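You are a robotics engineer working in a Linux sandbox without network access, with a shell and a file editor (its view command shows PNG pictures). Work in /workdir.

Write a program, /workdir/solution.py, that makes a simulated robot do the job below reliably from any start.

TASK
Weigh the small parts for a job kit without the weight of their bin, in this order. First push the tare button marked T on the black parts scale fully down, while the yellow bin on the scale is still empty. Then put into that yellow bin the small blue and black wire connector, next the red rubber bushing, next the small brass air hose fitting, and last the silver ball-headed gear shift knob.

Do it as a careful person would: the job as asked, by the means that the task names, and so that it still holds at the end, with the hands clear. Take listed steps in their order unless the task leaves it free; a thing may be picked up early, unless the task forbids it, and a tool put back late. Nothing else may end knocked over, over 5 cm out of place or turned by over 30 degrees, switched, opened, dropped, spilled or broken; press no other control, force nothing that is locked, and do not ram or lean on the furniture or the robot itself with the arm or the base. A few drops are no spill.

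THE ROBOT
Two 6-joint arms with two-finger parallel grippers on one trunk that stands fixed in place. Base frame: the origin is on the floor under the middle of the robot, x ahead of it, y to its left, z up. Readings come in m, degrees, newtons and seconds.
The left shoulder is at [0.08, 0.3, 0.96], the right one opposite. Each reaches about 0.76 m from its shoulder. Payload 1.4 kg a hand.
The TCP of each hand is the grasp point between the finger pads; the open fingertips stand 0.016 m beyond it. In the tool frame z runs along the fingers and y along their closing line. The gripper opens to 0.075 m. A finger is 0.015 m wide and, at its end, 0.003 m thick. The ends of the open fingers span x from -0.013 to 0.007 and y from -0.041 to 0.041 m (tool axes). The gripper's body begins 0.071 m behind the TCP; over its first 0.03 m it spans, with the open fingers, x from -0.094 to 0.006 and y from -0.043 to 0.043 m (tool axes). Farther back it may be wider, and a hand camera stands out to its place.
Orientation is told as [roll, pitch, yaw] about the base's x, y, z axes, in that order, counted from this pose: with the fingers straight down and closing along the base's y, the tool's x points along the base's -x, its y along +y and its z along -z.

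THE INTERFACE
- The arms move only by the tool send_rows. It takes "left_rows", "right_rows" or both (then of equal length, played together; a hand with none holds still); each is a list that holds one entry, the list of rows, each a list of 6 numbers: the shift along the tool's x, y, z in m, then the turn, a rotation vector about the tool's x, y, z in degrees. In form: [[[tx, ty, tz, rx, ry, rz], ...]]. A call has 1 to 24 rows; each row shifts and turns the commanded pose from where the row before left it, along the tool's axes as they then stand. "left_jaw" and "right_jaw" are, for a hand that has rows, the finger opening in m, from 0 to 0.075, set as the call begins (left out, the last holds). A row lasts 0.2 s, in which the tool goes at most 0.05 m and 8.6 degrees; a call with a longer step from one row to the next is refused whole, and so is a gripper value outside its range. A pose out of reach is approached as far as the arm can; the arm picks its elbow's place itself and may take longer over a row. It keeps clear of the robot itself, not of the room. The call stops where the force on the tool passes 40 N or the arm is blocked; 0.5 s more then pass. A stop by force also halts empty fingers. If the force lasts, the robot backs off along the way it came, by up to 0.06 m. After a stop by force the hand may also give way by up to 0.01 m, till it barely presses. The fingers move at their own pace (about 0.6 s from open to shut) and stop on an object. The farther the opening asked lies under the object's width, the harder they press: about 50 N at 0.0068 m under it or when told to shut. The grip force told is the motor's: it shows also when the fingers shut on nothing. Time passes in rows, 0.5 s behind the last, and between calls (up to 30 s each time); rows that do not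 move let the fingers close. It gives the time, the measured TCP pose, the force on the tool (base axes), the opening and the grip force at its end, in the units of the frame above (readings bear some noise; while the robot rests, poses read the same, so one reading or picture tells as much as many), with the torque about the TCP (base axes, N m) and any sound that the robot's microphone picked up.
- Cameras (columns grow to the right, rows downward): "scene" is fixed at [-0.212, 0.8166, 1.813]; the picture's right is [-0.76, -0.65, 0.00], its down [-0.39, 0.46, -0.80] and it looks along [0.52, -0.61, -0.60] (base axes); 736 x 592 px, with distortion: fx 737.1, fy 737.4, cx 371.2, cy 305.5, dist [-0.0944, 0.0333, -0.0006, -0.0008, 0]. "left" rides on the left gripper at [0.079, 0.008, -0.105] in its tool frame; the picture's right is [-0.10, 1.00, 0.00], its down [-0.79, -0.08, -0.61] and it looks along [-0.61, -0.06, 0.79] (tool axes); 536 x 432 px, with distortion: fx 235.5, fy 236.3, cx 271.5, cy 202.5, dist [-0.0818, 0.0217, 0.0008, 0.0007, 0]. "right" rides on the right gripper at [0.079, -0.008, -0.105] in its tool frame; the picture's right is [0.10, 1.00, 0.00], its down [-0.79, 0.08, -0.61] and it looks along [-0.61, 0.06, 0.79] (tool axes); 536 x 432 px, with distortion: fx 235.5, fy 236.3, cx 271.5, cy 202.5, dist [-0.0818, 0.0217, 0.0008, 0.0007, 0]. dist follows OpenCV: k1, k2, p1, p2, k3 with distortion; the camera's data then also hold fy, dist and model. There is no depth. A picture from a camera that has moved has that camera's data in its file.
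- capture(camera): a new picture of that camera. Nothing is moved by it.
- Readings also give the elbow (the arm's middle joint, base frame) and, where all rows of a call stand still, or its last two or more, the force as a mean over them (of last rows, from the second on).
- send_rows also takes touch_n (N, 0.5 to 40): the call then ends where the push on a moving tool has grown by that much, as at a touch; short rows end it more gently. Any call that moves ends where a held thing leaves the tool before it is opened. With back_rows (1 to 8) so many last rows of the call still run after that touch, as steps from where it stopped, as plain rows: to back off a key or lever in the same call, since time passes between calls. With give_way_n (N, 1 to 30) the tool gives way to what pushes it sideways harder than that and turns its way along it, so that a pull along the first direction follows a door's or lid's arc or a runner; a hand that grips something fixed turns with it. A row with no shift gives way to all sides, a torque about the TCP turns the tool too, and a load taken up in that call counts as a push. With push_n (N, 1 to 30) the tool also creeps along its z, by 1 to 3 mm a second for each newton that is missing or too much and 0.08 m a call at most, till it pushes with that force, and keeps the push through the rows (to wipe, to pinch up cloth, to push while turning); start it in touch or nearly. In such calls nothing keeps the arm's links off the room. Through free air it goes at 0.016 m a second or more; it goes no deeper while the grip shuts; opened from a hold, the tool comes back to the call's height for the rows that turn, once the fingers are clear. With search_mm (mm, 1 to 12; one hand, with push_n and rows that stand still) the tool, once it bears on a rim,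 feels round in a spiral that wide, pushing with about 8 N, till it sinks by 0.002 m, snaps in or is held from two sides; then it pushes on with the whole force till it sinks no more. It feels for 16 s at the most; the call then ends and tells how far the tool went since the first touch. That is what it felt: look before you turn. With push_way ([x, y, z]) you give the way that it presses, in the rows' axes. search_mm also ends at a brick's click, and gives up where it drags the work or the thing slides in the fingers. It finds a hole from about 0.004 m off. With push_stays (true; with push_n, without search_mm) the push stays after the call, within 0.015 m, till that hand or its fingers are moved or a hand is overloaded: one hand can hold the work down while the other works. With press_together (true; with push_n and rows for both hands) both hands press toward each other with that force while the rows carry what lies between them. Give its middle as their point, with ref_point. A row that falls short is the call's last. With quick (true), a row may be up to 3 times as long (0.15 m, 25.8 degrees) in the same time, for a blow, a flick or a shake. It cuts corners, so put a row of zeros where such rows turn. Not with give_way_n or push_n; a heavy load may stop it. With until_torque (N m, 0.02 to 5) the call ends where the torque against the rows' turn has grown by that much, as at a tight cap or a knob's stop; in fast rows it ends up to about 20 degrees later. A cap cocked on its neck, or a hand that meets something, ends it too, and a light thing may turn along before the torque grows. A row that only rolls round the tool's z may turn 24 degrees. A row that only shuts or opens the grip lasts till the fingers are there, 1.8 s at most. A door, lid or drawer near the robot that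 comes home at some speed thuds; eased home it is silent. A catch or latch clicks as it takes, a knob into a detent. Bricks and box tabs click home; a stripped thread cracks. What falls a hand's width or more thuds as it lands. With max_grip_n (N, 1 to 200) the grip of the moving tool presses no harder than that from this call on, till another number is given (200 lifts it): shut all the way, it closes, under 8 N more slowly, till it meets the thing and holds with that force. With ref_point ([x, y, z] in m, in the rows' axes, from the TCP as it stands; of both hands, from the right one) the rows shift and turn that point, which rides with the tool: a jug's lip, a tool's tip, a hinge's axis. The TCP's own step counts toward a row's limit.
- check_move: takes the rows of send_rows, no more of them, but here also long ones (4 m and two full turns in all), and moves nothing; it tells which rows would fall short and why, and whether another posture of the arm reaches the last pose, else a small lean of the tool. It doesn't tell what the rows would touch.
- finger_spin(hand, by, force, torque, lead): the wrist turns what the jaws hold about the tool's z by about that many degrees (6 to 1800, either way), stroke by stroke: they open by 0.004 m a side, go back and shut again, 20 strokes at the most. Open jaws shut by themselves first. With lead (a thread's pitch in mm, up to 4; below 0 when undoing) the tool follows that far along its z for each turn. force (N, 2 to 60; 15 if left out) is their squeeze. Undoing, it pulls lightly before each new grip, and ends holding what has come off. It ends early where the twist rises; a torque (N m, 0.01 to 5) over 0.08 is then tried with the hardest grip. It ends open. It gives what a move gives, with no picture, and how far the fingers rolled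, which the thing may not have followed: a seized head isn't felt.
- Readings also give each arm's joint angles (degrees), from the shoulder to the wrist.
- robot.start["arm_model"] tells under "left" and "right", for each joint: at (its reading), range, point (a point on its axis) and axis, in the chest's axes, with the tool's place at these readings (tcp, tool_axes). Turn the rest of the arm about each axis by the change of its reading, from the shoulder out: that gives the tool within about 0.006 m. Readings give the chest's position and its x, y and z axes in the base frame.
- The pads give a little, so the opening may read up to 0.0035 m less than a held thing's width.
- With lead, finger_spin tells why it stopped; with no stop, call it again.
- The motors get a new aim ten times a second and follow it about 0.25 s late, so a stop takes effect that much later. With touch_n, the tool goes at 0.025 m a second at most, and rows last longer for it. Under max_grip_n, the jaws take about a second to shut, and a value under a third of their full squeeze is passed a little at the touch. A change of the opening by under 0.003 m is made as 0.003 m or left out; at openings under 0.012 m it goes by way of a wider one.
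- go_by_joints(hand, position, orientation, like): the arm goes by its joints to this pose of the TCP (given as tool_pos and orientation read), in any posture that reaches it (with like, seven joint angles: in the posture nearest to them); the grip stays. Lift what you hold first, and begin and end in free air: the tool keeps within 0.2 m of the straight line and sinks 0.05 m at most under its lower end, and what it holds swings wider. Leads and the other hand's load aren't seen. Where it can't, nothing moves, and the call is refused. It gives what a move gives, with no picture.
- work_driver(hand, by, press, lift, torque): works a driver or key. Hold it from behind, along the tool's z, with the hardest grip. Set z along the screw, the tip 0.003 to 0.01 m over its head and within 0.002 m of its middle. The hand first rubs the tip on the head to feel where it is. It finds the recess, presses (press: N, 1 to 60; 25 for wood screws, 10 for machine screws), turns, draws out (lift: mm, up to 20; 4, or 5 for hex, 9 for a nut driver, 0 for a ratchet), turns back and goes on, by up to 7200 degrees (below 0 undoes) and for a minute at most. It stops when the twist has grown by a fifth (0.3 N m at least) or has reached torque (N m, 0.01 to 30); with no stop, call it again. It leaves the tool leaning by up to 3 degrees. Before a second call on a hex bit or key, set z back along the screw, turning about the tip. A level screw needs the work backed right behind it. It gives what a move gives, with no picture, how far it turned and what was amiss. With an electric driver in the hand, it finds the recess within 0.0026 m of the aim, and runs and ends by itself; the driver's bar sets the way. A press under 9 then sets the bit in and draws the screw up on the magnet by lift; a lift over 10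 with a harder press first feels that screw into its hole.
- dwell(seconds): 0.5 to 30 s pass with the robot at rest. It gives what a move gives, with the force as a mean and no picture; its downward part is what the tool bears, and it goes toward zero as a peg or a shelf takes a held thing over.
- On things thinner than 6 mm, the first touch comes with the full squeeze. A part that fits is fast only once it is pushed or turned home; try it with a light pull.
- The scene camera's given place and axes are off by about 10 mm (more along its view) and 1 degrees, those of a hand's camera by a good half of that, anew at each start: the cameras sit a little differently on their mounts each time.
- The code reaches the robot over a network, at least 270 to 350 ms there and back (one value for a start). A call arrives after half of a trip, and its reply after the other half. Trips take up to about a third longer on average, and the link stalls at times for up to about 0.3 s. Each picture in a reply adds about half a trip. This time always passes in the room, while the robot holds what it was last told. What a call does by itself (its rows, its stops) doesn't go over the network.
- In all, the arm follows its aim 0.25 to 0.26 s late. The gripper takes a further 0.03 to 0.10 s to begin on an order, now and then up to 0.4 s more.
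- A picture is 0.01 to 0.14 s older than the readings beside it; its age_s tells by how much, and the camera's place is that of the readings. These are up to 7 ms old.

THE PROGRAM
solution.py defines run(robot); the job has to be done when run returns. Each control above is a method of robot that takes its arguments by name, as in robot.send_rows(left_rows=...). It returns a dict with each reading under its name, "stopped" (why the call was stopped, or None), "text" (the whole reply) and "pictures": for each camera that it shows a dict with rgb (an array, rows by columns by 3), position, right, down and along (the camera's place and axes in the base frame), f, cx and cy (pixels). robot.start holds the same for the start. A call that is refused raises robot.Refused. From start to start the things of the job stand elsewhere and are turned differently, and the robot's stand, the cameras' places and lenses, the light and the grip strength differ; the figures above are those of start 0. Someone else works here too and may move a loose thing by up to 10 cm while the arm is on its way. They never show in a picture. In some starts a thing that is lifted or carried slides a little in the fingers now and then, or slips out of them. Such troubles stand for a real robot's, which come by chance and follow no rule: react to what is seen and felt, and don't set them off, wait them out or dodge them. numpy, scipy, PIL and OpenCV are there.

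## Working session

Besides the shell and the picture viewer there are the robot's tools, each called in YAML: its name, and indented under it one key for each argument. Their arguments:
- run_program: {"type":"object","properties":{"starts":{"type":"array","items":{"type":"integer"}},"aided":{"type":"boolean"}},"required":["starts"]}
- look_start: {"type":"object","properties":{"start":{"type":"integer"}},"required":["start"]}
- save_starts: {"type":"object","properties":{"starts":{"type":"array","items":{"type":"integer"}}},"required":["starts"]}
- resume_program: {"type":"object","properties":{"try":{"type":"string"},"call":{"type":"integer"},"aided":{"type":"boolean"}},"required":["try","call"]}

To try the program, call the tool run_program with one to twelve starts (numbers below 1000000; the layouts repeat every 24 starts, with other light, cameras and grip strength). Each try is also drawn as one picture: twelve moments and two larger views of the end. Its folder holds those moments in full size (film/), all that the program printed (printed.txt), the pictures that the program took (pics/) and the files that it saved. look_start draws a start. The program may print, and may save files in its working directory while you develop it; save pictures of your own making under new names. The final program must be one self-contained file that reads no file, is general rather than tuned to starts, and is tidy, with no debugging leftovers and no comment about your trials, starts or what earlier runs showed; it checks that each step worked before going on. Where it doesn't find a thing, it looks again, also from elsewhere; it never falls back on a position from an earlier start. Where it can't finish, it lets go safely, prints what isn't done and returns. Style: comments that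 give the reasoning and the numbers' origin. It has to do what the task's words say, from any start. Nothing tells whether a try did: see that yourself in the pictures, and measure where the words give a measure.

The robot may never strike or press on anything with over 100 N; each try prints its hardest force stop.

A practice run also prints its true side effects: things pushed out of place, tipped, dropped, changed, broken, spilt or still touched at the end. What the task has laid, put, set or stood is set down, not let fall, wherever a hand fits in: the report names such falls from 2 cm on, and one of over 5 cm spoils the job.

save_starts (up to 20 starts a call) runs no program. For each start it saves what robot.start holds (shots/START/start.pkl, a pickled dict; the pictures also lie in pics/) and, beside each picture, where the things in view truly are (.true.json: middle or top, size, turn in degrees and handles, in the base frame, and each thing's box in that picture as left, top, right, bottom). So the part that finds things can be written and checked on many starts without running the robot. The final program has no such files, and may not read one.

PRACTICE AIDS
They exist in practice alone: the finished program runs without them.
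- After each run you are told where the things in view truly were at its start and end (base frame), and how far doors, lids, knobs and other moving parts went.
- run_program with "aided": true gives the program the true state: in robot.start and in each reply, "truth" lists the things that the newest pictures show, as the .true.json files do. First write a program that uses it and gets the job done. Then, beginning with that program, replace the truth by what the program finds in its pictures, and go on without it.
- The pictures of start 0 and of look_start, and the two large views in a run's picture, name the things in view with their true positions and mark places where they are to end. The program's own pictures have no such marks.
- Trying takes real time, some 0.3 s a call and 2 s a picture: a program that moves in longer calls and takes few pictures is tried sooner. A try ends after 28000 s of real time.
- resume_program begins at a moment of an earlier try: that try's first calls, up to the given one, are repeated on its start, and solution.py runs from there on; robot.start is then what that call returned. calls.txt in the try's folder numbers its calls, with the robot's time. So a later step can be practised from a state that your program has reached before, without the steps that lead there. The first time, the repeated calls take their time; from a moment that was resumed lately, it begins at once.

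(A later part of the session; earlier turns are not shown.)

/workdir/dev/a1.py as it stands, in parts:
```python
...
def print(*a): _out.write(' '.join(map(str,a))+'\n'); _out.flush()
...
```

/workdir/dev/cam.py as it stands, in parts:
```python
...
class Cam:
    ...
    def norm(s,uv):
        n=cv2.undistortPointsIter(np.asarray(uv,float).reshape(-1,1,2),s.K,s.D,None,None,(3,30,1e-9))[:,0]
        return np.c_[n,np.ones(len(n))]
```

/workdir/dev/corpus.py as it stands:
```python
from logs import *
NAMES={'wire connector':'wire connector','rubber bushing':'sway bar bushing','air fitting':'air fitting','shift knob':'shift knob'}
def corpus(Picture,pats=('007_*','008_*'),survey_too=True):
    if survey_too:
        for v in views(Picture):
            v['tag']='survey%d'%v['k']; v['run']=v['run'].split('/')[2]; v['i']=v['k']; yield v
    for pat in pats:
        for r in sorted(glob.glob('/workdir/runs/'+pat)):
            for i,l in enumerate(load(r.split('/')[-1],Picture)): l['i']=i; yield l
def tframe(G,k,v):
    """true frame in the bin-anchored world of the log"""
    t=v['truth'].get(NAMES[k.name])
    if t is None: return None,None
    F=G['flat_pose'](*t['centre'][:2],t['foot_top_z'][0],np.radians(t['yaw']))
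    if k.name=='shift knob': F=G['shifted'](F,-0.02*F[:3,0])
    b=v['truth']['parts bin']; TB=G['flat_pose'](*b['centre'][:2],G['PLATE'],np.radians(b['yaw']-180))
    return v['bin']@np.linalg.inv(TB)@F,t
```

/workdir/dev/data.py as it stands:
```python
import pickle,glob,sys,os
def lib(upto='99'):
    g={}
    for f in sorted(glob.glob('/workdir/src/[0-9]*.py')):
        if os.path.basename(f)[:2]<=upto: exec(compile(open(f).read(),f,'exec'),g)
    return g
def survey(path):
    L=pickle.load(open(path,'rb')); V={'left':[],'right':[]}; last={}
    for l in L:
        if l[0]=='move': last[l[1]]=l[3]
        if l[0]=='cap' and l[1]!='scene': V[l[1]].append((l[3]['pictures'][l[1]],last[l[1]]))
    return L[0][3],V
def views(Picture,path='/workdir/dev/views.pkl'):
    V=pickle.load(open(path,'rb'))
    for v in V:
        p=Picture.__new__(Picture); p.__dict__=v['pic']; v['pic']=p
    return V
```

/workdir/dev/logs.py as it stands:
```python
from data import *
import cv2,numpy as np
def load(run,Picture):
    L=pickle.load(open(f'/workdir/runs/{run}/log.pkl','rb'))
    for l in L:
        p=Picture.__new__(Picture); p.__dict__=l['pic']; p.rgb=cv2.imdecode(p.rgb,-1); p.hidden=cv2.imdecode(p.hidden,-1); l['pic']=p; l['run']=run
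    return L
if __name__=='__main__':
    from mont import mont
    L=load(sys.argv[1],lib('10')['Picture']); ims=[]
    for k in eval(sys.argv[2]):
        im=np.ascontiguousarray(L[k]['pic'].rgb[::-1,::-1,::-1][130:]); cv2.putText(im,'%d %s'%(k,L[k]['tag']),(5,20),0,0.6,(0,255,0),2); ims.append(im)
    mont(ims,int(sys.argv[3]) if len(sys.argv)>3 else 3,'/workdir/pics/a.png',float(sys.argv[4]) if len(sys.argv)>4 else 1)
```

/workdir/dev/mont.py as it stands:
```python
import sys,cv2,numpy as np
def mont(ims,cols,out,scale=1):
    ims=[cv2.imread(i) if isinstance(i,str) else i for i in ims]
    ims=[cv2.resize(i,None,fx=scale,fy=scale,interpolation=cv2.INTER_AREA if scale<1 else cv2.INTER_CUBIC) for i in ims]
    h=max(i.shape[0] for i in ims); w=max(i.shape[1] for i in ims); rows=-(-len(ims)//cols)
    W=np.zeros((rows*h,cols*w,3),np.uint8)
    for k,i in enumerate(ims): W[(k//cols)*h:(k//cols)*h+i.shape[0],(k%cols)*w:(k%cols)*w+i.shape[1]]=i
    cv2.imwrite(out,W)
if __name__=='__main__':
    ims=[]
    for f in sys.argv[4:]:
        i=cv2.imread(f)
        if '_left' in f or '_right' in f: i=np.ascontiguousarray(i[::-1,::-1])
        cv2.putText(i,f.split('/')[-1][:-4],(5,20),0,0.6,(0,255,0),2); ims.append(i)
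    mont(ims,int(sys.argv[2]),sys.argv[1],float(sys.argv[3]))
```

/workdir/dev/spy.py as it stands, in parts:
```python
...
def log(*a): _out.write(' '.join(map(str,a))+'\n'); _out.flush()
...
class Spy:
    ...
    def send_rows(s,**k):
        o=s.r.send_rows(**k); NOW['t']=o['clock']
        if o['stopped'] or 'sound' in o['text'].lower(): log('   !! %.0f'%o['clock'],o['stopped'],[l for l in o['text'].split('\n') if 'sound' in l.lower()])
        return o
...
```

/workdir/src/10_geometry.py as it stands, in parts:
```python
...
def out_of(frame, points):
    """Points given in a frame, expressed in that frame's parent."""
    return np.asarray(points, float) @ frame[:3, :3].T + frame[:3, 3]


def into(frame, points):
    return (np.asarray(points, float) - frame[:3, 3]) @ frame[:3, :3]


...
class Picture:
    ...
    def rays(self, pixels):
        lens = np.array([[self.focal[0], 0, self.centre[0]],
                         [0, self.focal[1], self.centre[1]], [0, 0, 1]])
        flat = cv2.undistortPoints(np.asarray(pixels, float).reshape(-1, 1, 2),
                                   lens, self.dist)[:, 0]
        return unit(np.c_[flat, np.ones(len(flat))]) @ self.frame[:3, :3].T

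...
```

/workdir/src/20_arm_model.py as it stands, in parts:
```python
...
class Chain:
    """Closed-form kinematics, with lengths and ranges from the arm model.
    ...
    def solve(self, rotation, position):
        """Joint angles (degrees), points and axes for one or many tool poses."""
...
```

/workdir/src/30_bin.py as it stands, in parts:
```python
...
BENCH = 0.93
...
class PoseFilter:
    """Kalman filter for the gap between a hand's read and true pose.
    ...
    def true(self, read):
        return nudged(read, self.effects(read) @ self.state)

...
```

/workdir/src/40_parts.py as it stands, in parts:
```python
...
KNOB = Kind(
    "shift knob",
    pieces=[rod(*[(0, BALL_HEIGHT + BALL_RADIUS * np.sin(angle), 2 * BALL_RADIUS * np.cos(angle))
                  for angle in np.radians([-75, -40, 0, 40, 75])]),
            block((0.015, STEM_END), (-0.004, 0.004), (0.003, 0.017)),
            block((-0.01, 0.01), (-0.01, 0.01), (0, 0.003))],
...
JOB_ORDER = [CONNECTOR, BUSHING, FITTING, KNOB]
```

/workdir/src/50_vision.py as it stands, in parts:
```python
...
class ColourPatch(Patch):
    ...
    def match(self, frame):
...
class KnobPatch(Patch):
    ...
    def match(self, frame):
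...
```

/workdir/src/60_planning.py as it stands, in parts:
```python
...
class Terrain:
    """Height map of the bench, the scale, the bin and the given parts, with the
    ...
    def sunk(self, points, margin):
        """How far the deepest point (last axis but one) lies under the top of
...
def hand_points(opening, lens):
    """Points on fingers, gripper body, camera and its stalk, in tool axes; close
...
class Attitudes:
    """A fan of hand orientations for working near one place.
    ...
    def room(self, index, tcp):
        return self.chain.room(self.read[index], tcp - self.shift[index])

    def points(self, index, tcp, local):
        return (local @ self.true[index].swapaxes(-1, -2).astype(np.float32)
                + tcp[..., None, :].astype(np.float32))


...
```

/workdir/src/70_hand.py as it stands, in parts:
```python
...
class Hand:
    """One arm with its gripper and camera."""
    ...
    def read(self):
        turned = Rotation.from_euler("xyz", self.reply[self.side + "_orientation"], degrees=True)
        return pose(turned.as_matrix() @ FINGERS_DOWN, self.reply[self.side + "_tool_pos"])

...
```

View /workdir/pics/a.png

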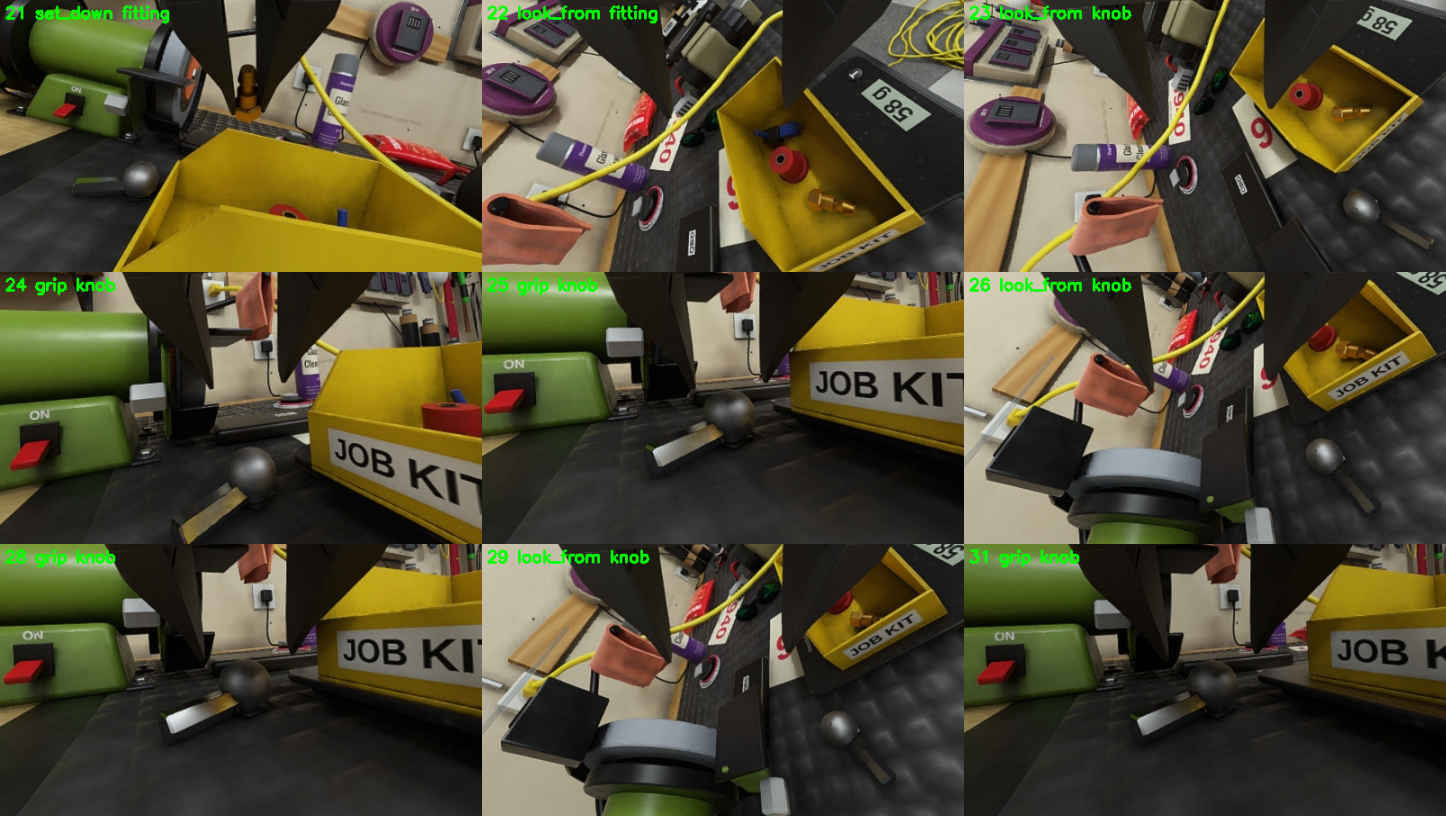

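```bash
cd /workdir/dev; cat > h1.py <<'EOF'
from data import *; globals().update(lib('70'))
import re
st=pickle.load(open('../shots/0/start.pkl','rb')); rows=[]
for d in sorted(glob.glob('../runs/01[0-9]_*')):
    if not os.path.exists(d+'/log.pkl'): continue
    L=pickle.load(open(d+'/log.pkl','rb')); last=None; txt=open(d+'/out.txt').read().split('\n')
    for i,line in enumerate(txt):
        m=re.match(r'\s+look (\d+) (\w+) (\w+)',line)
        if m: last=int(m[1]); tag=m[3]
        if line.startswith('  plan price'): plan=line.split()[3:10]
        m=re.match(r'\s+lower 0 err (\[.*?\]) (\[.*?\]) lag (\[.*?\])',line)
        if m and tag=='grip':
            l=L[last]; f=PoseFilter(Chain(st,l['side']),l['bin']); f.state=l['state']; T=f.true(l['read'])
            prev=[t for t in txt[max(0,i-6):i] if 'lower 0.025' in t]
            err=eval(m[1]); lag=eval(m[3]); tl=np.degrees(np.arccos(-T[2,2]))
            nom=np.array([0.079,0.008*(1 if l['side']=='left' else -1),-0.105])
            rows.append((d[8:],l['tag'].split()[-1],' '.join(plan),err[2],lag[2],(T[:3,:3]@l['mount'][:3,3])[2]*1000,(T[:3,:3]@nom)[2]*1000,(T[2,3]-BENCH)*1000,((l['mount'][:3,3]-nom)*1000).round()))
for r in sorted(rows,key=lambda r:r[3])[:14]+[None]+sorted(rows,key=lambda r:r[6]+r[7])[:22]:
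    print('--' if r is None else '%s %-9s %-44s err %3d lag %3d  lens-tcp fit %4.0f nom %4.0f  tcp@look %3.0f'%r[:8]+str(r[8]))
for s in range(4):
    s0=pickle.load(open(f'../shots/{s}/start.pkl','rb')); h=Hand(type('R',(),dict(start=s0)),'left'); print(s,(h.told[:3,3]*1000).round(1))
EOF
python h1.py
```

```text
011_start41 knob      w32 open56 left h-29 t44 r-2 room18          err -40 lag -55  lens-tcp fit   12 nom   11  tcp@look  69[ 4. -0. -6.]
012_start65 knob      w32 open56 left h-19 t50 r0 room36           err -12 lag -20  lens-tcp fit    3 nom    1  tcp@look  47[-4.  6.  1.]
012_start65 knob      w32 open56 left h-20 t50 r-1 room36          err -12 lag -19  lens-tcp fit    3 nom    1  tcp@look  48[-4.  6.  1.]
012_start65 knob      w32 open44 left h-21 t50 r-1 room35          err -10 lag -18  lens-tcp fit    2 nom   -0  tcp@look  49[-4.  6.  1.]
011_start32 knob      w32 open56 left h-13 t43 r-9 room34          err  -4 lag  -9  lens-tcp fit   13 nom   14  tcp@look  55[ 8.  3. -7.]
011_start33 knob      w32 open56 left h-31 t37 r16 room19          err  -3 lag  -5  lens-tcp fit   33 nom   35  tcp@look  48[ 0. -1.  2.]
012_start25 bushing   w33 open57 right h-26 t54 r4 room56          err  -3 lag  -8  lens-tcp fit  -13 nom  -11  tcp@look  63[-6.  4. 13.]
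011_start26 fitting   w12 open36 left h-2 t38 r-2 room26           err  -2 lag  -7  lens-tcp fit   24 nom   22  tcp@look  66[  9.  -3. -11.]
011_start35 knob      w32 open56 left h-8 t18 r-90 room16          err  -2 lag  -7  lens-tcp fit  104 nom   97  tcp@look  55[ 2. -0. -8.]
011_start38 fitting   w11 open35 left h-17 t34 r1 room23           err  -2 lag  -5  lens-tcp fit   27 nom   32  tcp@look  70[-3.  4.  9.]
011_start38 knob      w32 open56 left h-41 t25 r3 room24           err  -2 lag  -5  lens-tcp fit   47 nom   54  tcp@look  53[-3.  4.  9.]
012_start29 fitting   w11 open35 left h-4 t44 r1 room52            err  -2 lag  -6  lens-tcp fit   16 nom   10  tcp@look  71[-3.  1. -5.]
012_start29 knob      w32 open56 left h-19 t56 r-7 room18          err  -2 lag  -8  lens-tcp fit   -8 nom  -13  tcp@look  50[-3.  1. -5.]
012_start31 fitting   w11 open35 left h-15 t48 r1 room42           err  -2 lag  -5  lens-tcp fit    5 nom    5  tcp@look  55[ 1. -4.  0.]
--
012_start29 knob      w32 open56 left h-19 t56 r-7 room18          err  -2 lag  -8  lens-tcp fit   -8 nom  -13  tcp@look  50[-3.  1. -5.]
011_start26 bushing   w33 open57 left h-40 t53 r-2 room22          err   1 lag -11  lens-tcp fit   -8 nom   -7  tcp@look  49[  9.  -3. -11.]
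011_start33 fitting   w11 open35 left h-8 t55 r0 room64            err   0 lag  -3  lens-tcp fit  -17 nom  -16  tcp@look  63[ 0. -1.  2.]
012_start65 knob      w32 open56 left h-19 t50 r0 room36           err -12 lag -20  lens-tcp fit    3 nom    1  tcp@look  47[-4.  6.  1.]
011_start32 connector w8 open32 left h-62 t58 r14 room9            err   0 lag  -7  lens-tcp fit  -15 nom  -12  tcp@look  60[ 8.  3. -7.]
012_start65 knob      w32 open56 left h-20 t50 r-1 room36          err -12 lag -19  lens-tcp fit    3 nom    1  tcp@look  48[-4.  6.  1.]
012_start65 knob      w32 open44 left h-21 t50 r-1 room35          err -10 lag -18  lens-tcp fit    2 nom   -0  tcp@look  49[-4.  6.  1.]
012_start25 fitting   w11 open35 left h-13 t53 r2 room18           err   3 lag  -7  lens-tcp fit   -3 nom   -5  tcp@look  56[-6.  2.  5.]
012_start25 bushing   w33 open57 right h-26 t54 r4 room56          err  -3 lag  -8  lens-tcp fit  -13 nom  -11  tcp@look  63[-6.  4. 13.]
011_start40 knob      w32 open56 left h-4 t55 r-17 room5           err  12 lag  -3  lens-tcp fit  -12 nom  -10  tcp@look  64[ 3.  5. -4.]
011_start35 fitting   w11 open35 left h-4 t51 r2 room59            err   2 lag   0  lens-tcp fit   -4 nom   -7  tcp@look  61[ 2. -0. -8.]
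012_start36 fitting   w12 open36 left h-16 t48 r2 room46           err   0 lag  -5  lens-tcp fit    4 nom    1  tcp@look  55[-1.  5. -2.]
012_start64 knob      w32 open56 left h-12 t56 r-16 room6          err  -2 lag   3  lens-tcp fit  -15 nom  -17  tcp@look  73[-3. -1.  2.]
012_start36 knob      w32 open56 left h-13 t48 r2 room16           err  -1 lag  -9  lens-tcp fit    8 nom    6  tcp@look  51[-1.  5. -2.]
012_start65 knob      w32 open56 left h0 t47 r9 room26             err  -1 lag  -4  lens-tcp fit   11 nom    8  tcp@look  50[-4.  6.  1.]
012_start27 knob      w32 open56 left h-11 t56 r-24 room5          err   0 lag  -3  lens-tcp fit  -14 nom  -12  tcp@look  71[ 4.  2. -4.]
012_start64 fitting   w11 open35 left h-18 t51 r0 room46           err   0 lag  -4  lens-tcp fit   -3 nom   -4  tcp@look  64[-3. -1.  2.]
012_start31 fitting   w11 open35 left h-15 t48 r1 room42           err  -2 lag  -5  lens-tcp fit    5 nom    5  tcp@look  55[ 1. -4.  0.]
012_start27 bushing   w33 open57 right h-3 t48 r2 room23           err   1 lag  -5  lens-tcp fit   -2 nom    4  tcp@look  56[1. 0. 9.]
012_start64 bushing   w33 open57 right h12 t48 r0 room68           err   0 lag  -2  lens-tcp fit    4 nom    1  tcp@look  62[  5.  -1. -11.]
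011_start33 bushing   w33 open57 right h-6 t45 r3 room23           err   2 lag  -6  lens-tcp fit    9 nom   12  tcp@look  53[ 8. -0. -5.]
012_start31 bushing   w33 open57 right h0 t42 r-2 room53           err   0 lag  -4  lens-tcp fit   19 nom   19  tcp@look  48[-1. -8.  1.]
0 [  79.8    7.5 -104.9]
1 [  79.8    8.6 -104.4]
2 [  78.5    8.8 -104.6]
3 [  79.7    7.4 -104.6]
```

```bash
cd /workdir/runs; grep -v "match" 012_start64/out.txt | cut -c1-170 | grep -B12 -A16 "GRIP FAILED"; sed -n 1,200p 012_start65/calls.txt | sed -n 108,135p | cut -c1-200
```

```text
   change 0.78
  seek air fitting [27, 50, 22] yaw -66 tilt 0 pic 25 truth [26, 50, 22] yaw -62 tilt 0
LOCATE shift knob clock 222.9
   look 26 left look_from knob 
  seek shift knob [48, 156, -1] yaw -75 tilt 0 pic 26 truth [49, 156, -1] yaw -79 tilt 0
  located [49, 155, -1] yaw -76 tilt 0 truth [49, 156, -1] yaw -79 tilt 0
  plan price 8.3 w32 open56 left h-12 t56 r-16 room6 cpu 2
   look 27 left grip knob 
   aim 0.82 [1, 1, 3]
   look 28 left grip knob 
   aim 0.80 [0, -1, 2]
   lower 0 err [-2, 0, -2] [0, 0, 0] lag [1, 1, 3]
  GRIP FAILED the jaws shut on nothing
LOCATE shift knob clock 250.3
   look 29 left look_from knob 
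  seek shift knob [-31, 163, -1] yaw -103 tilt 0 pic 29 truth [-30, 163, -1] yaw -105 tilt 0
   look 30 left look_from knob 
  seek shift knob [-31, 161, -1] yaw -107 tilt 0 pic 30 truth [-30, 163, -1] yaw -105 tilt 0
  located [-31, 162, -1] yaw -104 tilt 0 truth [-30, 163, -1] yaw -105 tilt 0
  plan price 7.4 w32 open56 left h-36 t47 r-22 room19 cpu 2
   look 31 left grip knob 
   aim 0.80 [1, 0, 1]
   look 32 left grip knob 
   aim 0.77 [0, 0, -1]
   lower 0 err [0, 0, 1] [0, 0, 0] lag [0, 0, -8]
  gripped 0.0328 30.9
  set down left h-68 t76 r28 room19 [-5, 60, 42] yaw -148 tilt 52 fall 24
   look 33 left set_down knob 
   lower 0.0 err [0, 0, 0] [0, 0, 0] lag [1, -2, 0]
108 241.7 s send_rows
109 242.9 s send_rows
110 244.7 s send_rows
111 246.2 s send_rows
112 249.8 s send_rows
113 250.1 s capture
114 260.1 s send_rows
115 261.5 s send_rows
116 261.8 s capture
117 263.7 s send_rows
118 263.9 s capture
119 265.4 s send_rows
120 266.6 s send_rows
121 269.1 s send_rows
122 270.5 s send_rows
123 272.1 s send_rows
124 273.4 s send_rows
125 277.0 s send_rows
126 277.3 s capture
127 287.1 s send_rows
128 288.6 s send_rows
129 288.9 s capture
130 290.7 s send_rows
131 291.0 s capture
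132 292.4 s send_rows
133 293.6 s send_rows
134 295.8 s send_rows
135 300.6 s send_rows
```

```bash
cd /workdir/dev; cat g11.py; python - <<'EOF'
from data import *; globals().update(lib('10'))
from logs import load
from mont import mont
L=load('012_start65',Picture); ims=[]
for k in (1,21,29,37):
    ims.append(np.ascontiguousarray(L[k]['pic'].rgb[::-1,::-1,::-1]))
mont(ims,2,'/workdir/pics/a.png',1.4)
EOF
```

```text
from corpus import *; G=lib('60'); globals().update(G)
from mont import mont
L=load('011_start41',Picture); ims=[]
def rect(l,z):
    xs,ys=np.arange(.22,-.0,-.0006),np.arange(.30,.04,-.0006); P=out_of(l['bin'],grid(xs,ys,[z-PLATE])).reshape(len(xs),len(ys),3)
    im=cv2.remap(l['pic'].rgb[...,::-1].copy(),l['pic'].project(P).astype(np.float32),None,cv2.INTER_LINEAR); im=(255*(im/255.)**.6).astype(np.uint8)
    for x in(.08,.1,.12,.14): cv2.line(im,(0,int((.22-x)/.0006)),(433,int((.22-x)/.0006)),(0,255,255),1); cv2.putText(im,str(x),(0,int((.22-x)/.0006)),0,.4,(0,255,255))
    for y in(.1,.15,.2): cv2.line(im,(int((.3-y)/.0006),0),(int((.3-y)/.0006),400),(255,255,0),1)
    cv2.putText(im,'%.3f'%z,(5,15),0,.5,(0,255,0)); return im
for z in(1.0,1.015,1.03): ims.append(rect(L[26],z))
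for z in(1.0,1.015,1.03): ims.append(rect(L[25],z))
mont(ims,3,'../pics/a.png',1)
for i in (25,26,27,28): print(i,(into(L[i]['bin'],L[i]['pic'].frame[:3,3])*1000).round())
l=L[28]; T=l['pic'].frame@np.linalg.inv(l['mount']); P=into(l['bin'],out_of(T,hand_points(.056,l['mount'][:3,3]))); P[:,2]+=PLATE
for z in np.arange(.98,1.12,.015): s=P[abs(P[:,2]-z)<.008]; print(round(z,3),(s[s[:,0].argmax()][:2]*1000).round())
```

View /workdir/pics/a.png

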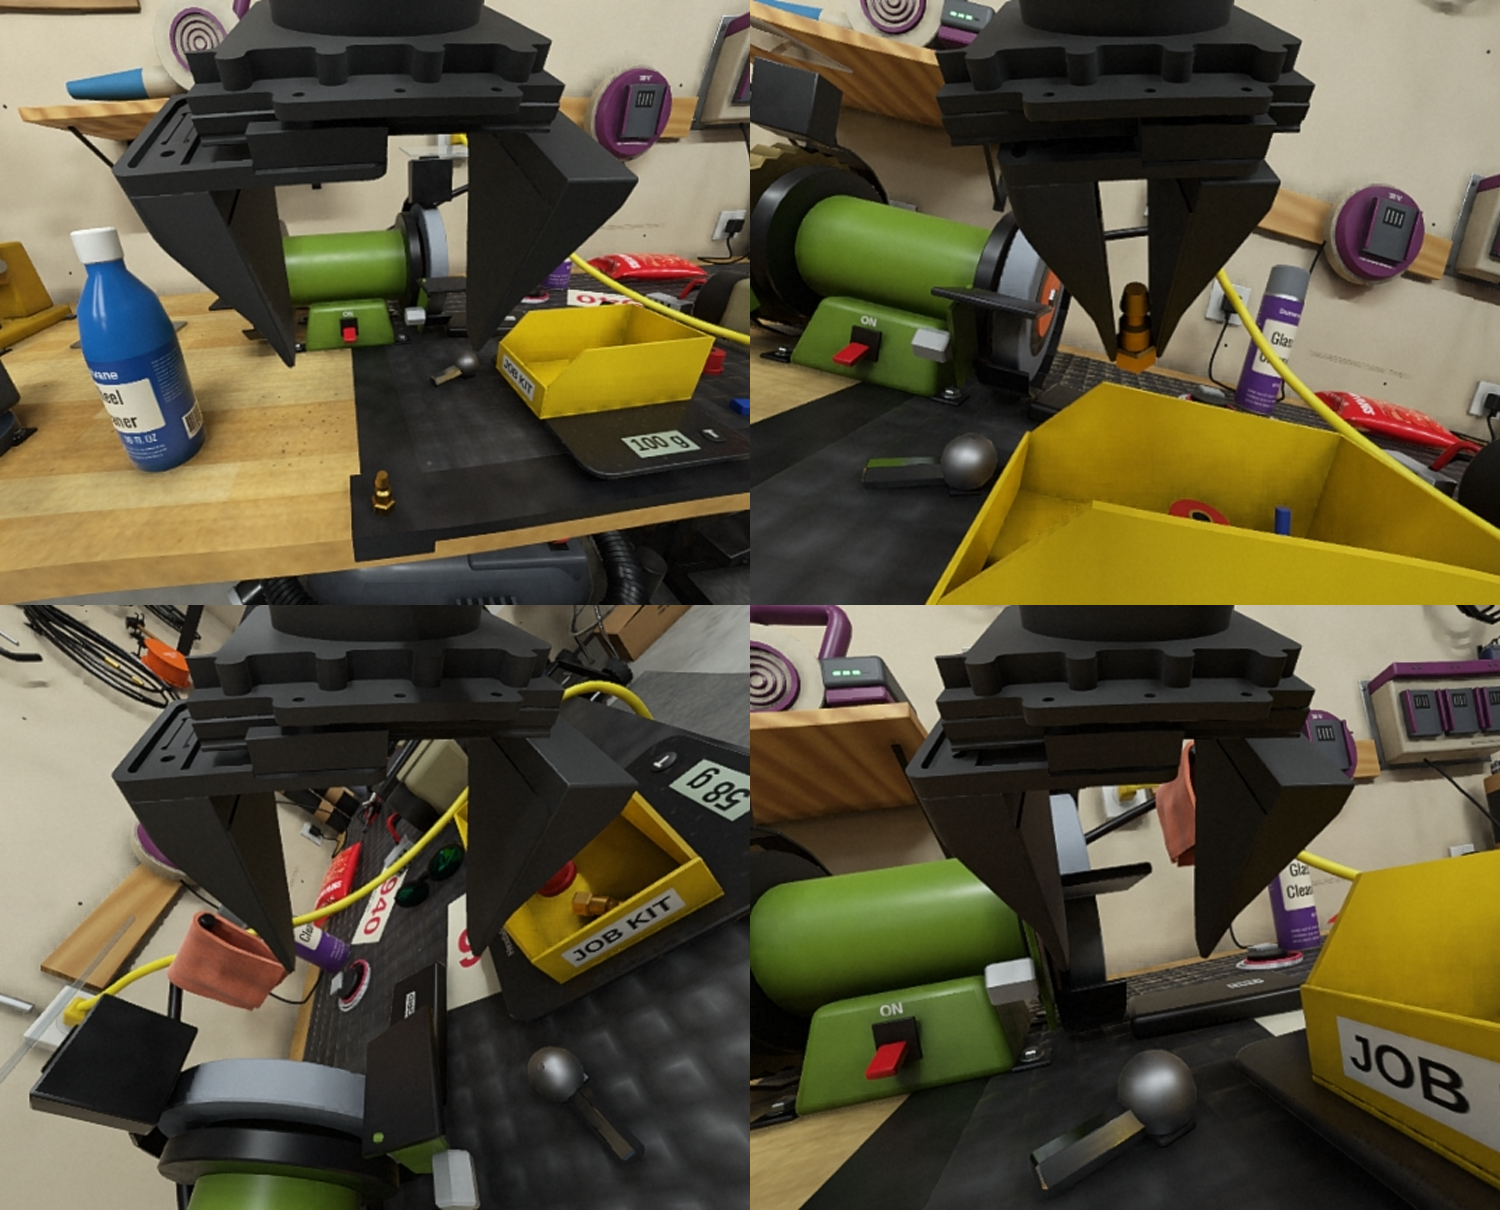

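```bash
cd /workdir/dev; cat > h2.py <<'EOF'
from data import *; globals().update(lib('70'))
from logs import load
L=load('012_start65',Picture); st=pickle.load(open('../shots/0/start.pkl','rb')); B=L[0]['bin']
def tri(obs):
    A=np.zeros((3,3)); b=np.zeros(3); R=[]
    for k,(u,v) in obs.items():
        p=L[k]['pic']; r=p.rays([[535-u/1.4,431-v/1.4]])[0]; e=p.frame[:3,3]; M=np.eye(3)-np.outer(r,r); A+=M; b+=M@e; R.append((M,e))
    x=np.linalg.solve(A,b); return ((into(B,x)+[0,0,.018])*1000).round(),[round(np.linalg.norm(M@(x-e))*1000) for M,e in R]
print('knob',tri({1:(415,315),21:(180,345),37:(258,377)}))
print('rest FR',tri({21:(288,314),37:(400,263)}))
for k in (25,28,31,38):
    l=L[k]; T=l['pic'].frame@np.linalg.inv(l['mount']); P=into(B,out_of(T,hand_points(l['opening'],l['mount'][:3,3])))+[0,0,.018]
    print(k,'tcp',((into(B,T[:3,3])+[0,0,.018])*1000).round(),'lens',((into(B,l['pic'].frame[:3,3])+[0,0,.018])*1000).round())
    print('   ',[(int(z*1000),(P[abs(P[:,2]-z)<.008][P[abs(P[:,2]-z)<.008][:,0].argmax()][:2]*1000).round().astype(int).tolist()) for z in np.arange(.05,.19,.02)])
from mont import mont
ims=[]
for k in (0,1,23,26):
    im=np.ascontiguousarray(L[k]['pic'].rgb[::-1,::-1,::-1]); ims.append(im)
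mont(ims,2,'/workdir/pics/a.png',1.4)
EOF
python h2.py
```

```text
knob (array([113., 190.,  72.]), [7, 9, 14])
rest FR (array([129., 114., 114.]), [6, 6])
25 tcp [ 65. 125.  49.] lens [-51. 182.  51.]
    [(50, [88, 142]), (70, [84, 149]), (90, [82, 156]), (110, [81, 160]), (130, [80, 167]), (150, [76, 172]), (170, [82, 173]), (190, [61, 181])]
28 tcp [ 64. 127.  47.] lens [-52. 182.  50.]
    [(50, [88, 151]), (70, [85, 157]), (90, [83, 163]), (110, [82, 171]), (130, [80, 177]), (150, [77, 176]), (170, [81, 174]), (190, [45, 141])]
31 tcp [ 65. 131.  48.] lens [-52. 186.  51.]
    [(50, [89, 156]), (70, [85, 161]), (90, [83, 167]), (110, [82, 175]), (130, [81, 179]), (150, [77, 183]), (170, [81, 178]), (190, [60, 186])]
38 tcp [ 71. 142.  50.] lens [-55. 167.  60.]
    [(50, [90, 171]), (70, [87, 172]), (90, [84, 174]), (110, [82, 178]), (130, [79, 183]), (150, [75, 183]), (170, [81, 177]), (190, [65, 177])]
```

View /workdir/pics/a.png

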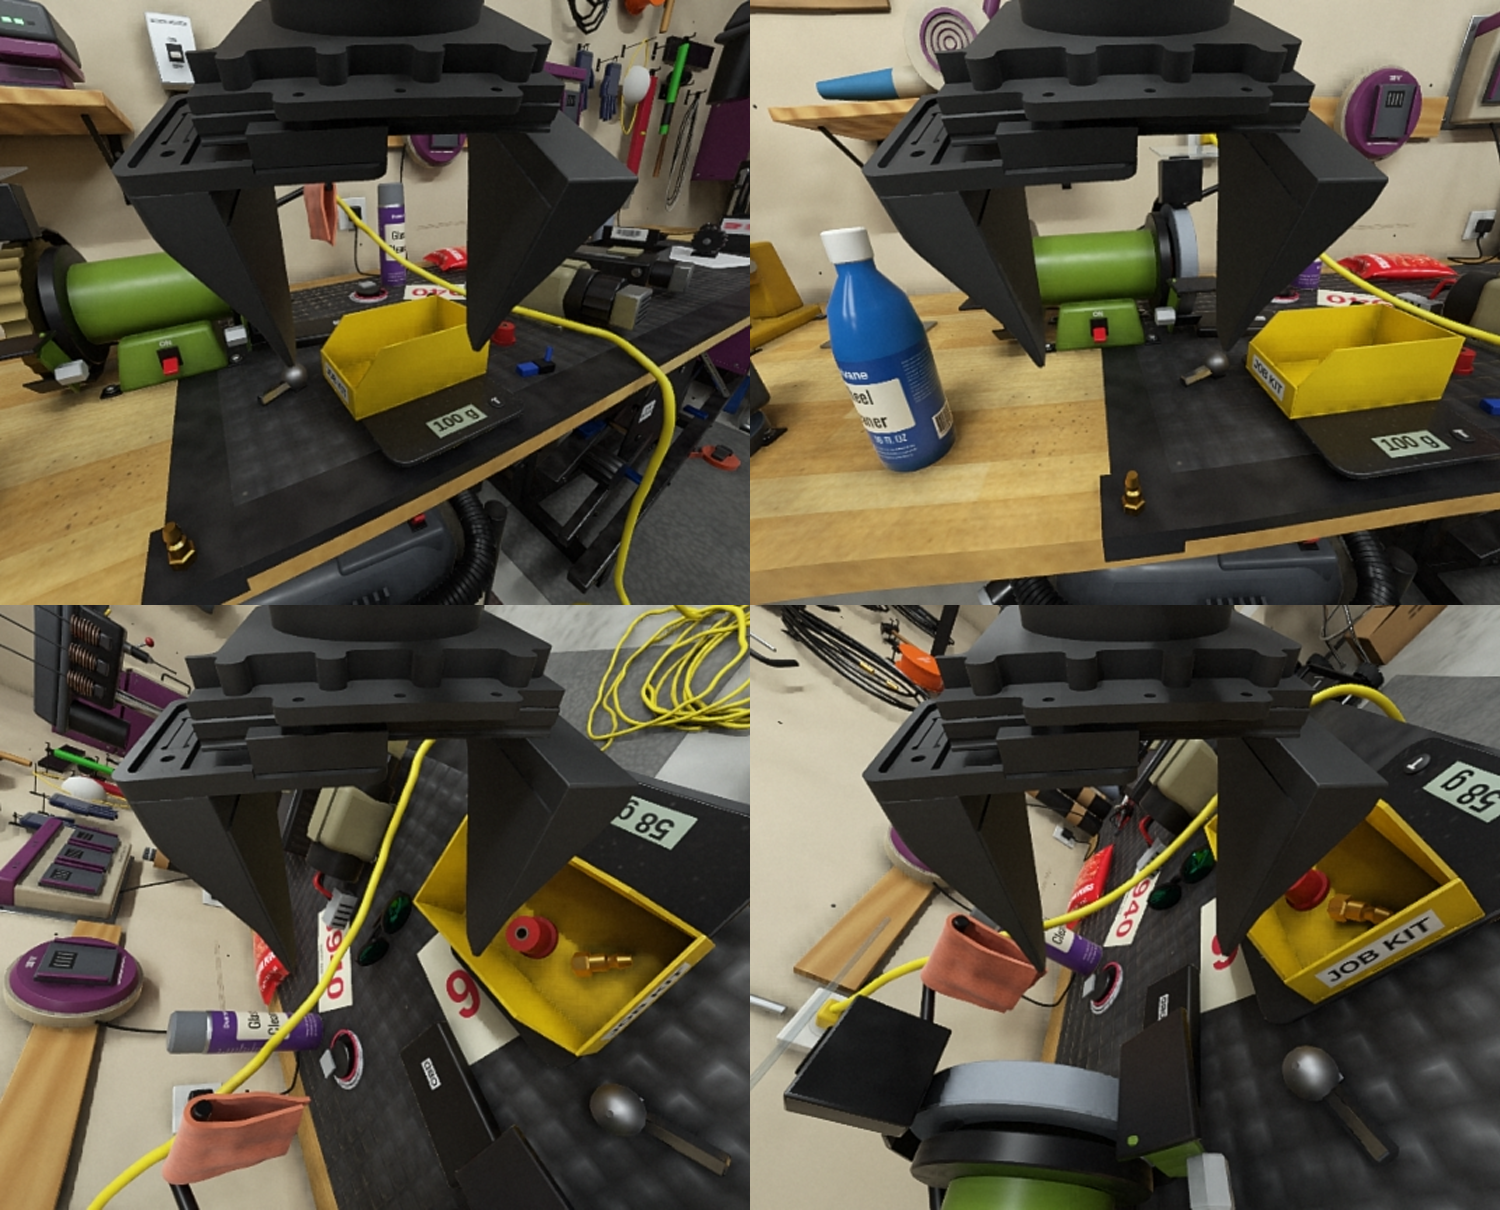

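```bash
cd /workdir; sed -n 100,110p runs/012_start65/calls.txt; cat > solution.py <<'EOF'
import numpy as np
from scipy.spatial.transform import Rotation
def run(robot):
    r=robot.start; R=Rotation.from_euler('xyz',r['left_orientation'],degrees=True).as_matrix()@np.diag([-1.,1,-1]); p0=np.array(r['left_tool_pos']); c=np.zeros(3)
    def go(t):
        nonlocal c
        t=np.array(t)/1000; n=1+int(np.linalg.norm(t-c)/0.01); d=R.T@(t-c)/n; c=t
        o=robot.send_rows(left_rows=[[[*d.tolist(),0,0,0]]*n]); return ((np.array(o['left_tool_pos'])-p0)*1000).round().astype(int).tolist(),np.round(o['left_ft_force']).astype(int).tolist(),o['stopped']
    print(p0)
    for dx,dy in [(0,0),(-6,0),(-12,0),(0,6),(0,12),(0,-6),(-30,30)]:
        go([dx,dy,8]); out=[go([dx,dy,z]) for z in (-8,-16,-24,-32)]; print(dx,dy,[o[0] for o in out],out[-1][1:]); go([dx,dy,8])
EOF
```

```text
100 222.5 s capture
101 232.5 s send_rows
102 234.1 s send_rows
103 234.4 s capture
104 236.2 s send_rows
105 236.5 s capture
106 237.9 s send_rows
107 239.1 s send_rows
108 241.7 s send_rows
109 242.9 s send_rows
110 244.7 s send_rows
```

resume_program:
  try: "012_start65"
  call: 104
  aided: true

```text
start 65: the program ran to its end; ended at 286 s after 42 calls; force stops 0; side effects: none; picture: runs/013_start65/film.png
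truly, at the start (base frame, m): parts scale tare button middle [0.494, -0.015, 0.949], slid to -0.0 (shut 0.0, open 0.002); wire connector middle [0.533, -0.128, 0.947], turned -104.0 degrees; parts bin middle [0.598, 0.04, 0.986], turned 180.0 degrees; sway bar bushing middle [0.623, -0.164, 0.943], turned -127.0 degrees; air fitting middle [0.483, 0.298, 0.949], turned -112.0 degrees; shift knob middle [0.661, 0.182, 0.947], turned 114.0 degrees; onboard air compressor middle [0.67, -0.312, 0.984], turned -170.0 degrees; wheel cleaner bottle middle [0.577, 0.513, 1.042], turned -120.0 degrees; parts scale middle [0.58, 0.04, 0.939], turned -90.0 degrees; vacuum floor nozzle middle [0.694, 0.218, 0.673], turned -90.0 degrees
truly, at the end (base frame, m): parts scale tare button middle [0.494, -0.015, 0.949], slid to -0.0 (shut 0.0, open 0.002); wire connector middle [0.607, -0.008, 0.968], turned -21.0 degrees; parts bin middle [0.598, 0.04, 0.986], turned 180.0 degrees; sway bar bushing middle [0.614, 0.036, 0.965], turned -107.0 degrees; air fitting middle [0.596, 0.091, 0.959], turned -142.0 degrees; shift knob middle [0.657, 0.181, 0.947], turned 127.0 degrees; parts scale middle [0.58, 0.04, 0.939], turned -90.0 degrees; bench grinder switch middle [0.759, 0.315, 0.961], turned to -0.0 degrees (shut 0.0, open 50.0); race number card middle [0.653, 0.008, 0.93], its own corners [[0.539, -0.044, 0.931], [0.735, -0.086, 0.93], [0.766, 0.06, 0.93], [0.571, 0.103, 0.93]], 100% lying open; code reader middle [0.804, 0.074, 0.94], turned -100.0 degrees; bench grinder stone middle [0.845, 0.18, 1.045], turned to 0.0 degrees (shut 0.0, open 360.0); onboard air compressor middle [0.67, -0.312, 0.984], turned -170.0 degrees; vacuum floor nozzle middle [0.694, 0.218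, 0.673], turned -90.0 degrees; wheel cleaner bottle middle [0.577, 0.513, 1.042], turned -120.0 degrees; microfiber rag middle [0.882, 0.035, 1.134], its own corners [[0.929, 0.043, 1.085], [0.834, 0.04, 1.089], [0.84, 0.031, 1.077], [0.933, 0.034, 1.08]], 15% lying open; bench grinder wire wheel middle [0.845, 0.45, 1.045], turned to 0.0 degrees (shut 0.0, open 360.0)
truly, parts that move: parts scale tare button slides from 0 (shut) to 2 (open) mm: -0 at the start, -0 to 2 on the way, -0 at the end; bench grinder switch turns from 0 (shut) to 50 (open) degrees: -0 at the start, -0 to -0 on the way, -0 at the end; bench grinder stone turns from 0 (shut) to 360 (open) degrees: 0 at the start, 0 to 0 on the way, 0 at the end; bench grinder wire wheel turns from 0 (shut) to 360 (open) degrees: 0 at the start, 0 to 0 on the way, 0 at the end
[0.6614 0.1624 0.9936]
0 0 [[1, 0, -7], [0, 0, -16], [1, 0, -17], [3, -1, -17]] ([4, -1, 6], None)
-6 0 [[-5, 1, -22], [-4, 1, -25], [-3, 0, -27], [-2, 0, -27]] ([5, -2, 4], None)
-12 0 [[-11, 2, -20], [-9, 1, -23], [-7, 1, -26], [-5, 1, -29]] ([11, -1, 2], None)
0 6 [[0, 6, -3], [0, 6, -13], [1, 6, -16], [3, 6, -16]] ([-3, 1, 6], None)
0 12 [[2, 12, -8], [3, 11, -9], [4, 11, -10], [6, 11, -11]] ([-1, 1, 5], None)
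0 -6 [[1, -4, -6], [1, -4, -12], [3, -4, -13], [4, -4, -13]] ([3, -2, 8], None)
-30 30 [[-29, 30, -18], [-29, 31, -25], [-28, 30, -30], [-27, 31, -33]] ([4, -1, 2], None)
```

```bash
cd /workdir; cat src/[0-9]*.py > solution.py; cd dev; cat > h3.py <<'EOF'
from data import *; globals().update(lib('70'))
import types
K={k.name:k for k in JOB_ORDER}; st=pickle.load(open('../shots/0/start.pkl','rb'))
PL=pickle.load(open(f'../runs/012_start65/plans.pkl','rb')); q=[q for q in PL if q['kind']=='shift knob'][0]; k=KNOB
B=q['bin']; f=PoseFilter(Chain(st,q['side']),B); f.state=q['state']; lens=q['mount'][:3,3]; F=q['frame']
T=Terrain(B,[(K[n],fr) for n,fr in q['parts']],q['clear']); c=out_of(F,k.pivot); print(into(B,c))
fan=Attitudes(f,c,np.arange(-30,61,3),np.arange(40,72,1.5),np.arange(-60,61,4)); idx=np.arange(len(fan.true)); slant=np.degrees(np.arcsin(abs(fan.true[:,2,1])))
for air,seat,rmax in [(.006,(0,0,.01),.004),(.004,(0,0,.01),.004),(.006,(-.002,0,.006),.004),(.006,(0,0,.01),.006)]:
    tcp=c-fan.true@seat; ok=fan.room(idx,tcp)>4; i,tcp=idx[ok],tcp[ok]; P=fan.points(i,tcp,hand_points(.032+2*air,lens)); rise=np.clip(T.sunk(P,.002)+.0025,0,None); ok=rise<=rmax
    i,P,rise,tcp=i[ok],P[ok],rise[ok],tcp[ok]; Q=into(B,P); xm=np.where(Q[...,2]+.018+rise[:,None]>.085,Q[...,0],-1).max(1)
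    print(air,seat,rmax)
    for j in np.argsort(xm)[:4]:
        z=fan.true[i[j]][:,2]; print('   xmax %.0f tip %.0f h%.0f t%.0f r%d rise %.1f slant %.0f room %.0f'%(xm[j]*1000,Q[j,:,0].max()*1000,np.degrees(np.arctan2(z[1],z[0])),np.degrees(np.arccos(-z[2])),fan.roll[i[j]],rise[j]*1000,slant[i[j]],fan.room(i[j],tcp[j])))
EOF
python h3.py
```

```text
[0.07037069 0.12321114 0.        ]
0.006 (0, 0, 0.01) 0.004
   xmax 70 tip 84 h-15 t56 r0 rise 3.1 slant 0 room 47
   xmax 70 tip 84 h-15 t56 r4 rise 1.8 slant 3 room 47
   xmax 71 tip 86 h-18 t58 r8 rise 3.0 slant 6 room 50
   xmax 72 tip 84 h-15 t55 r0 rise 2.8 slant 0 room 44
0.004 (0, 0, 0.01) 0.004
   xmax 68 tip 84 h-15 t58 r8 rise 2.9 slant 6 room 50
   xmax 69 tip 83 h-15 t56 r0 rise 3.0 slant 0 room 47
   xmax 70 tip 84 h-15 t56 r4 rise 1.9 slant 3 room 47
   xmax 70 tip 85 h-18 t58 r8 rise 3.0 slant 6 room 50
0.006 (-0.002, 0, 0.006) 0.004
   xmax 75 tip 88 h-18 t56 r8 rise 3.5 slant 6 room 47
   xmax 76 tip 87 h-18 t55 r0 rise 2.3 slant 1 room 44
   xmax 76 tip 88 h-18 t55 r4 rise 1.4 slant 3 room 44
   xmax 76 tip 90 h-21 t56 r12 rise 3.3 slant 9 room 47
0.006 (0, 0, 0.01) 0.006
   xmax 67 tip 83 h-15 t58 r-4 rise 5.9 slant 4 room 50
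   xmax 68 tip 84 h-15 t58 r0 rise 5.2 slant 0 room 50
   xmax 69 tip 84 h-15 t58 r4 rise 4.2 slant 3 room 50
   xmax 69 tip 83 h-15 t56 r-4 rise 4.6 slant 4 room 47
```

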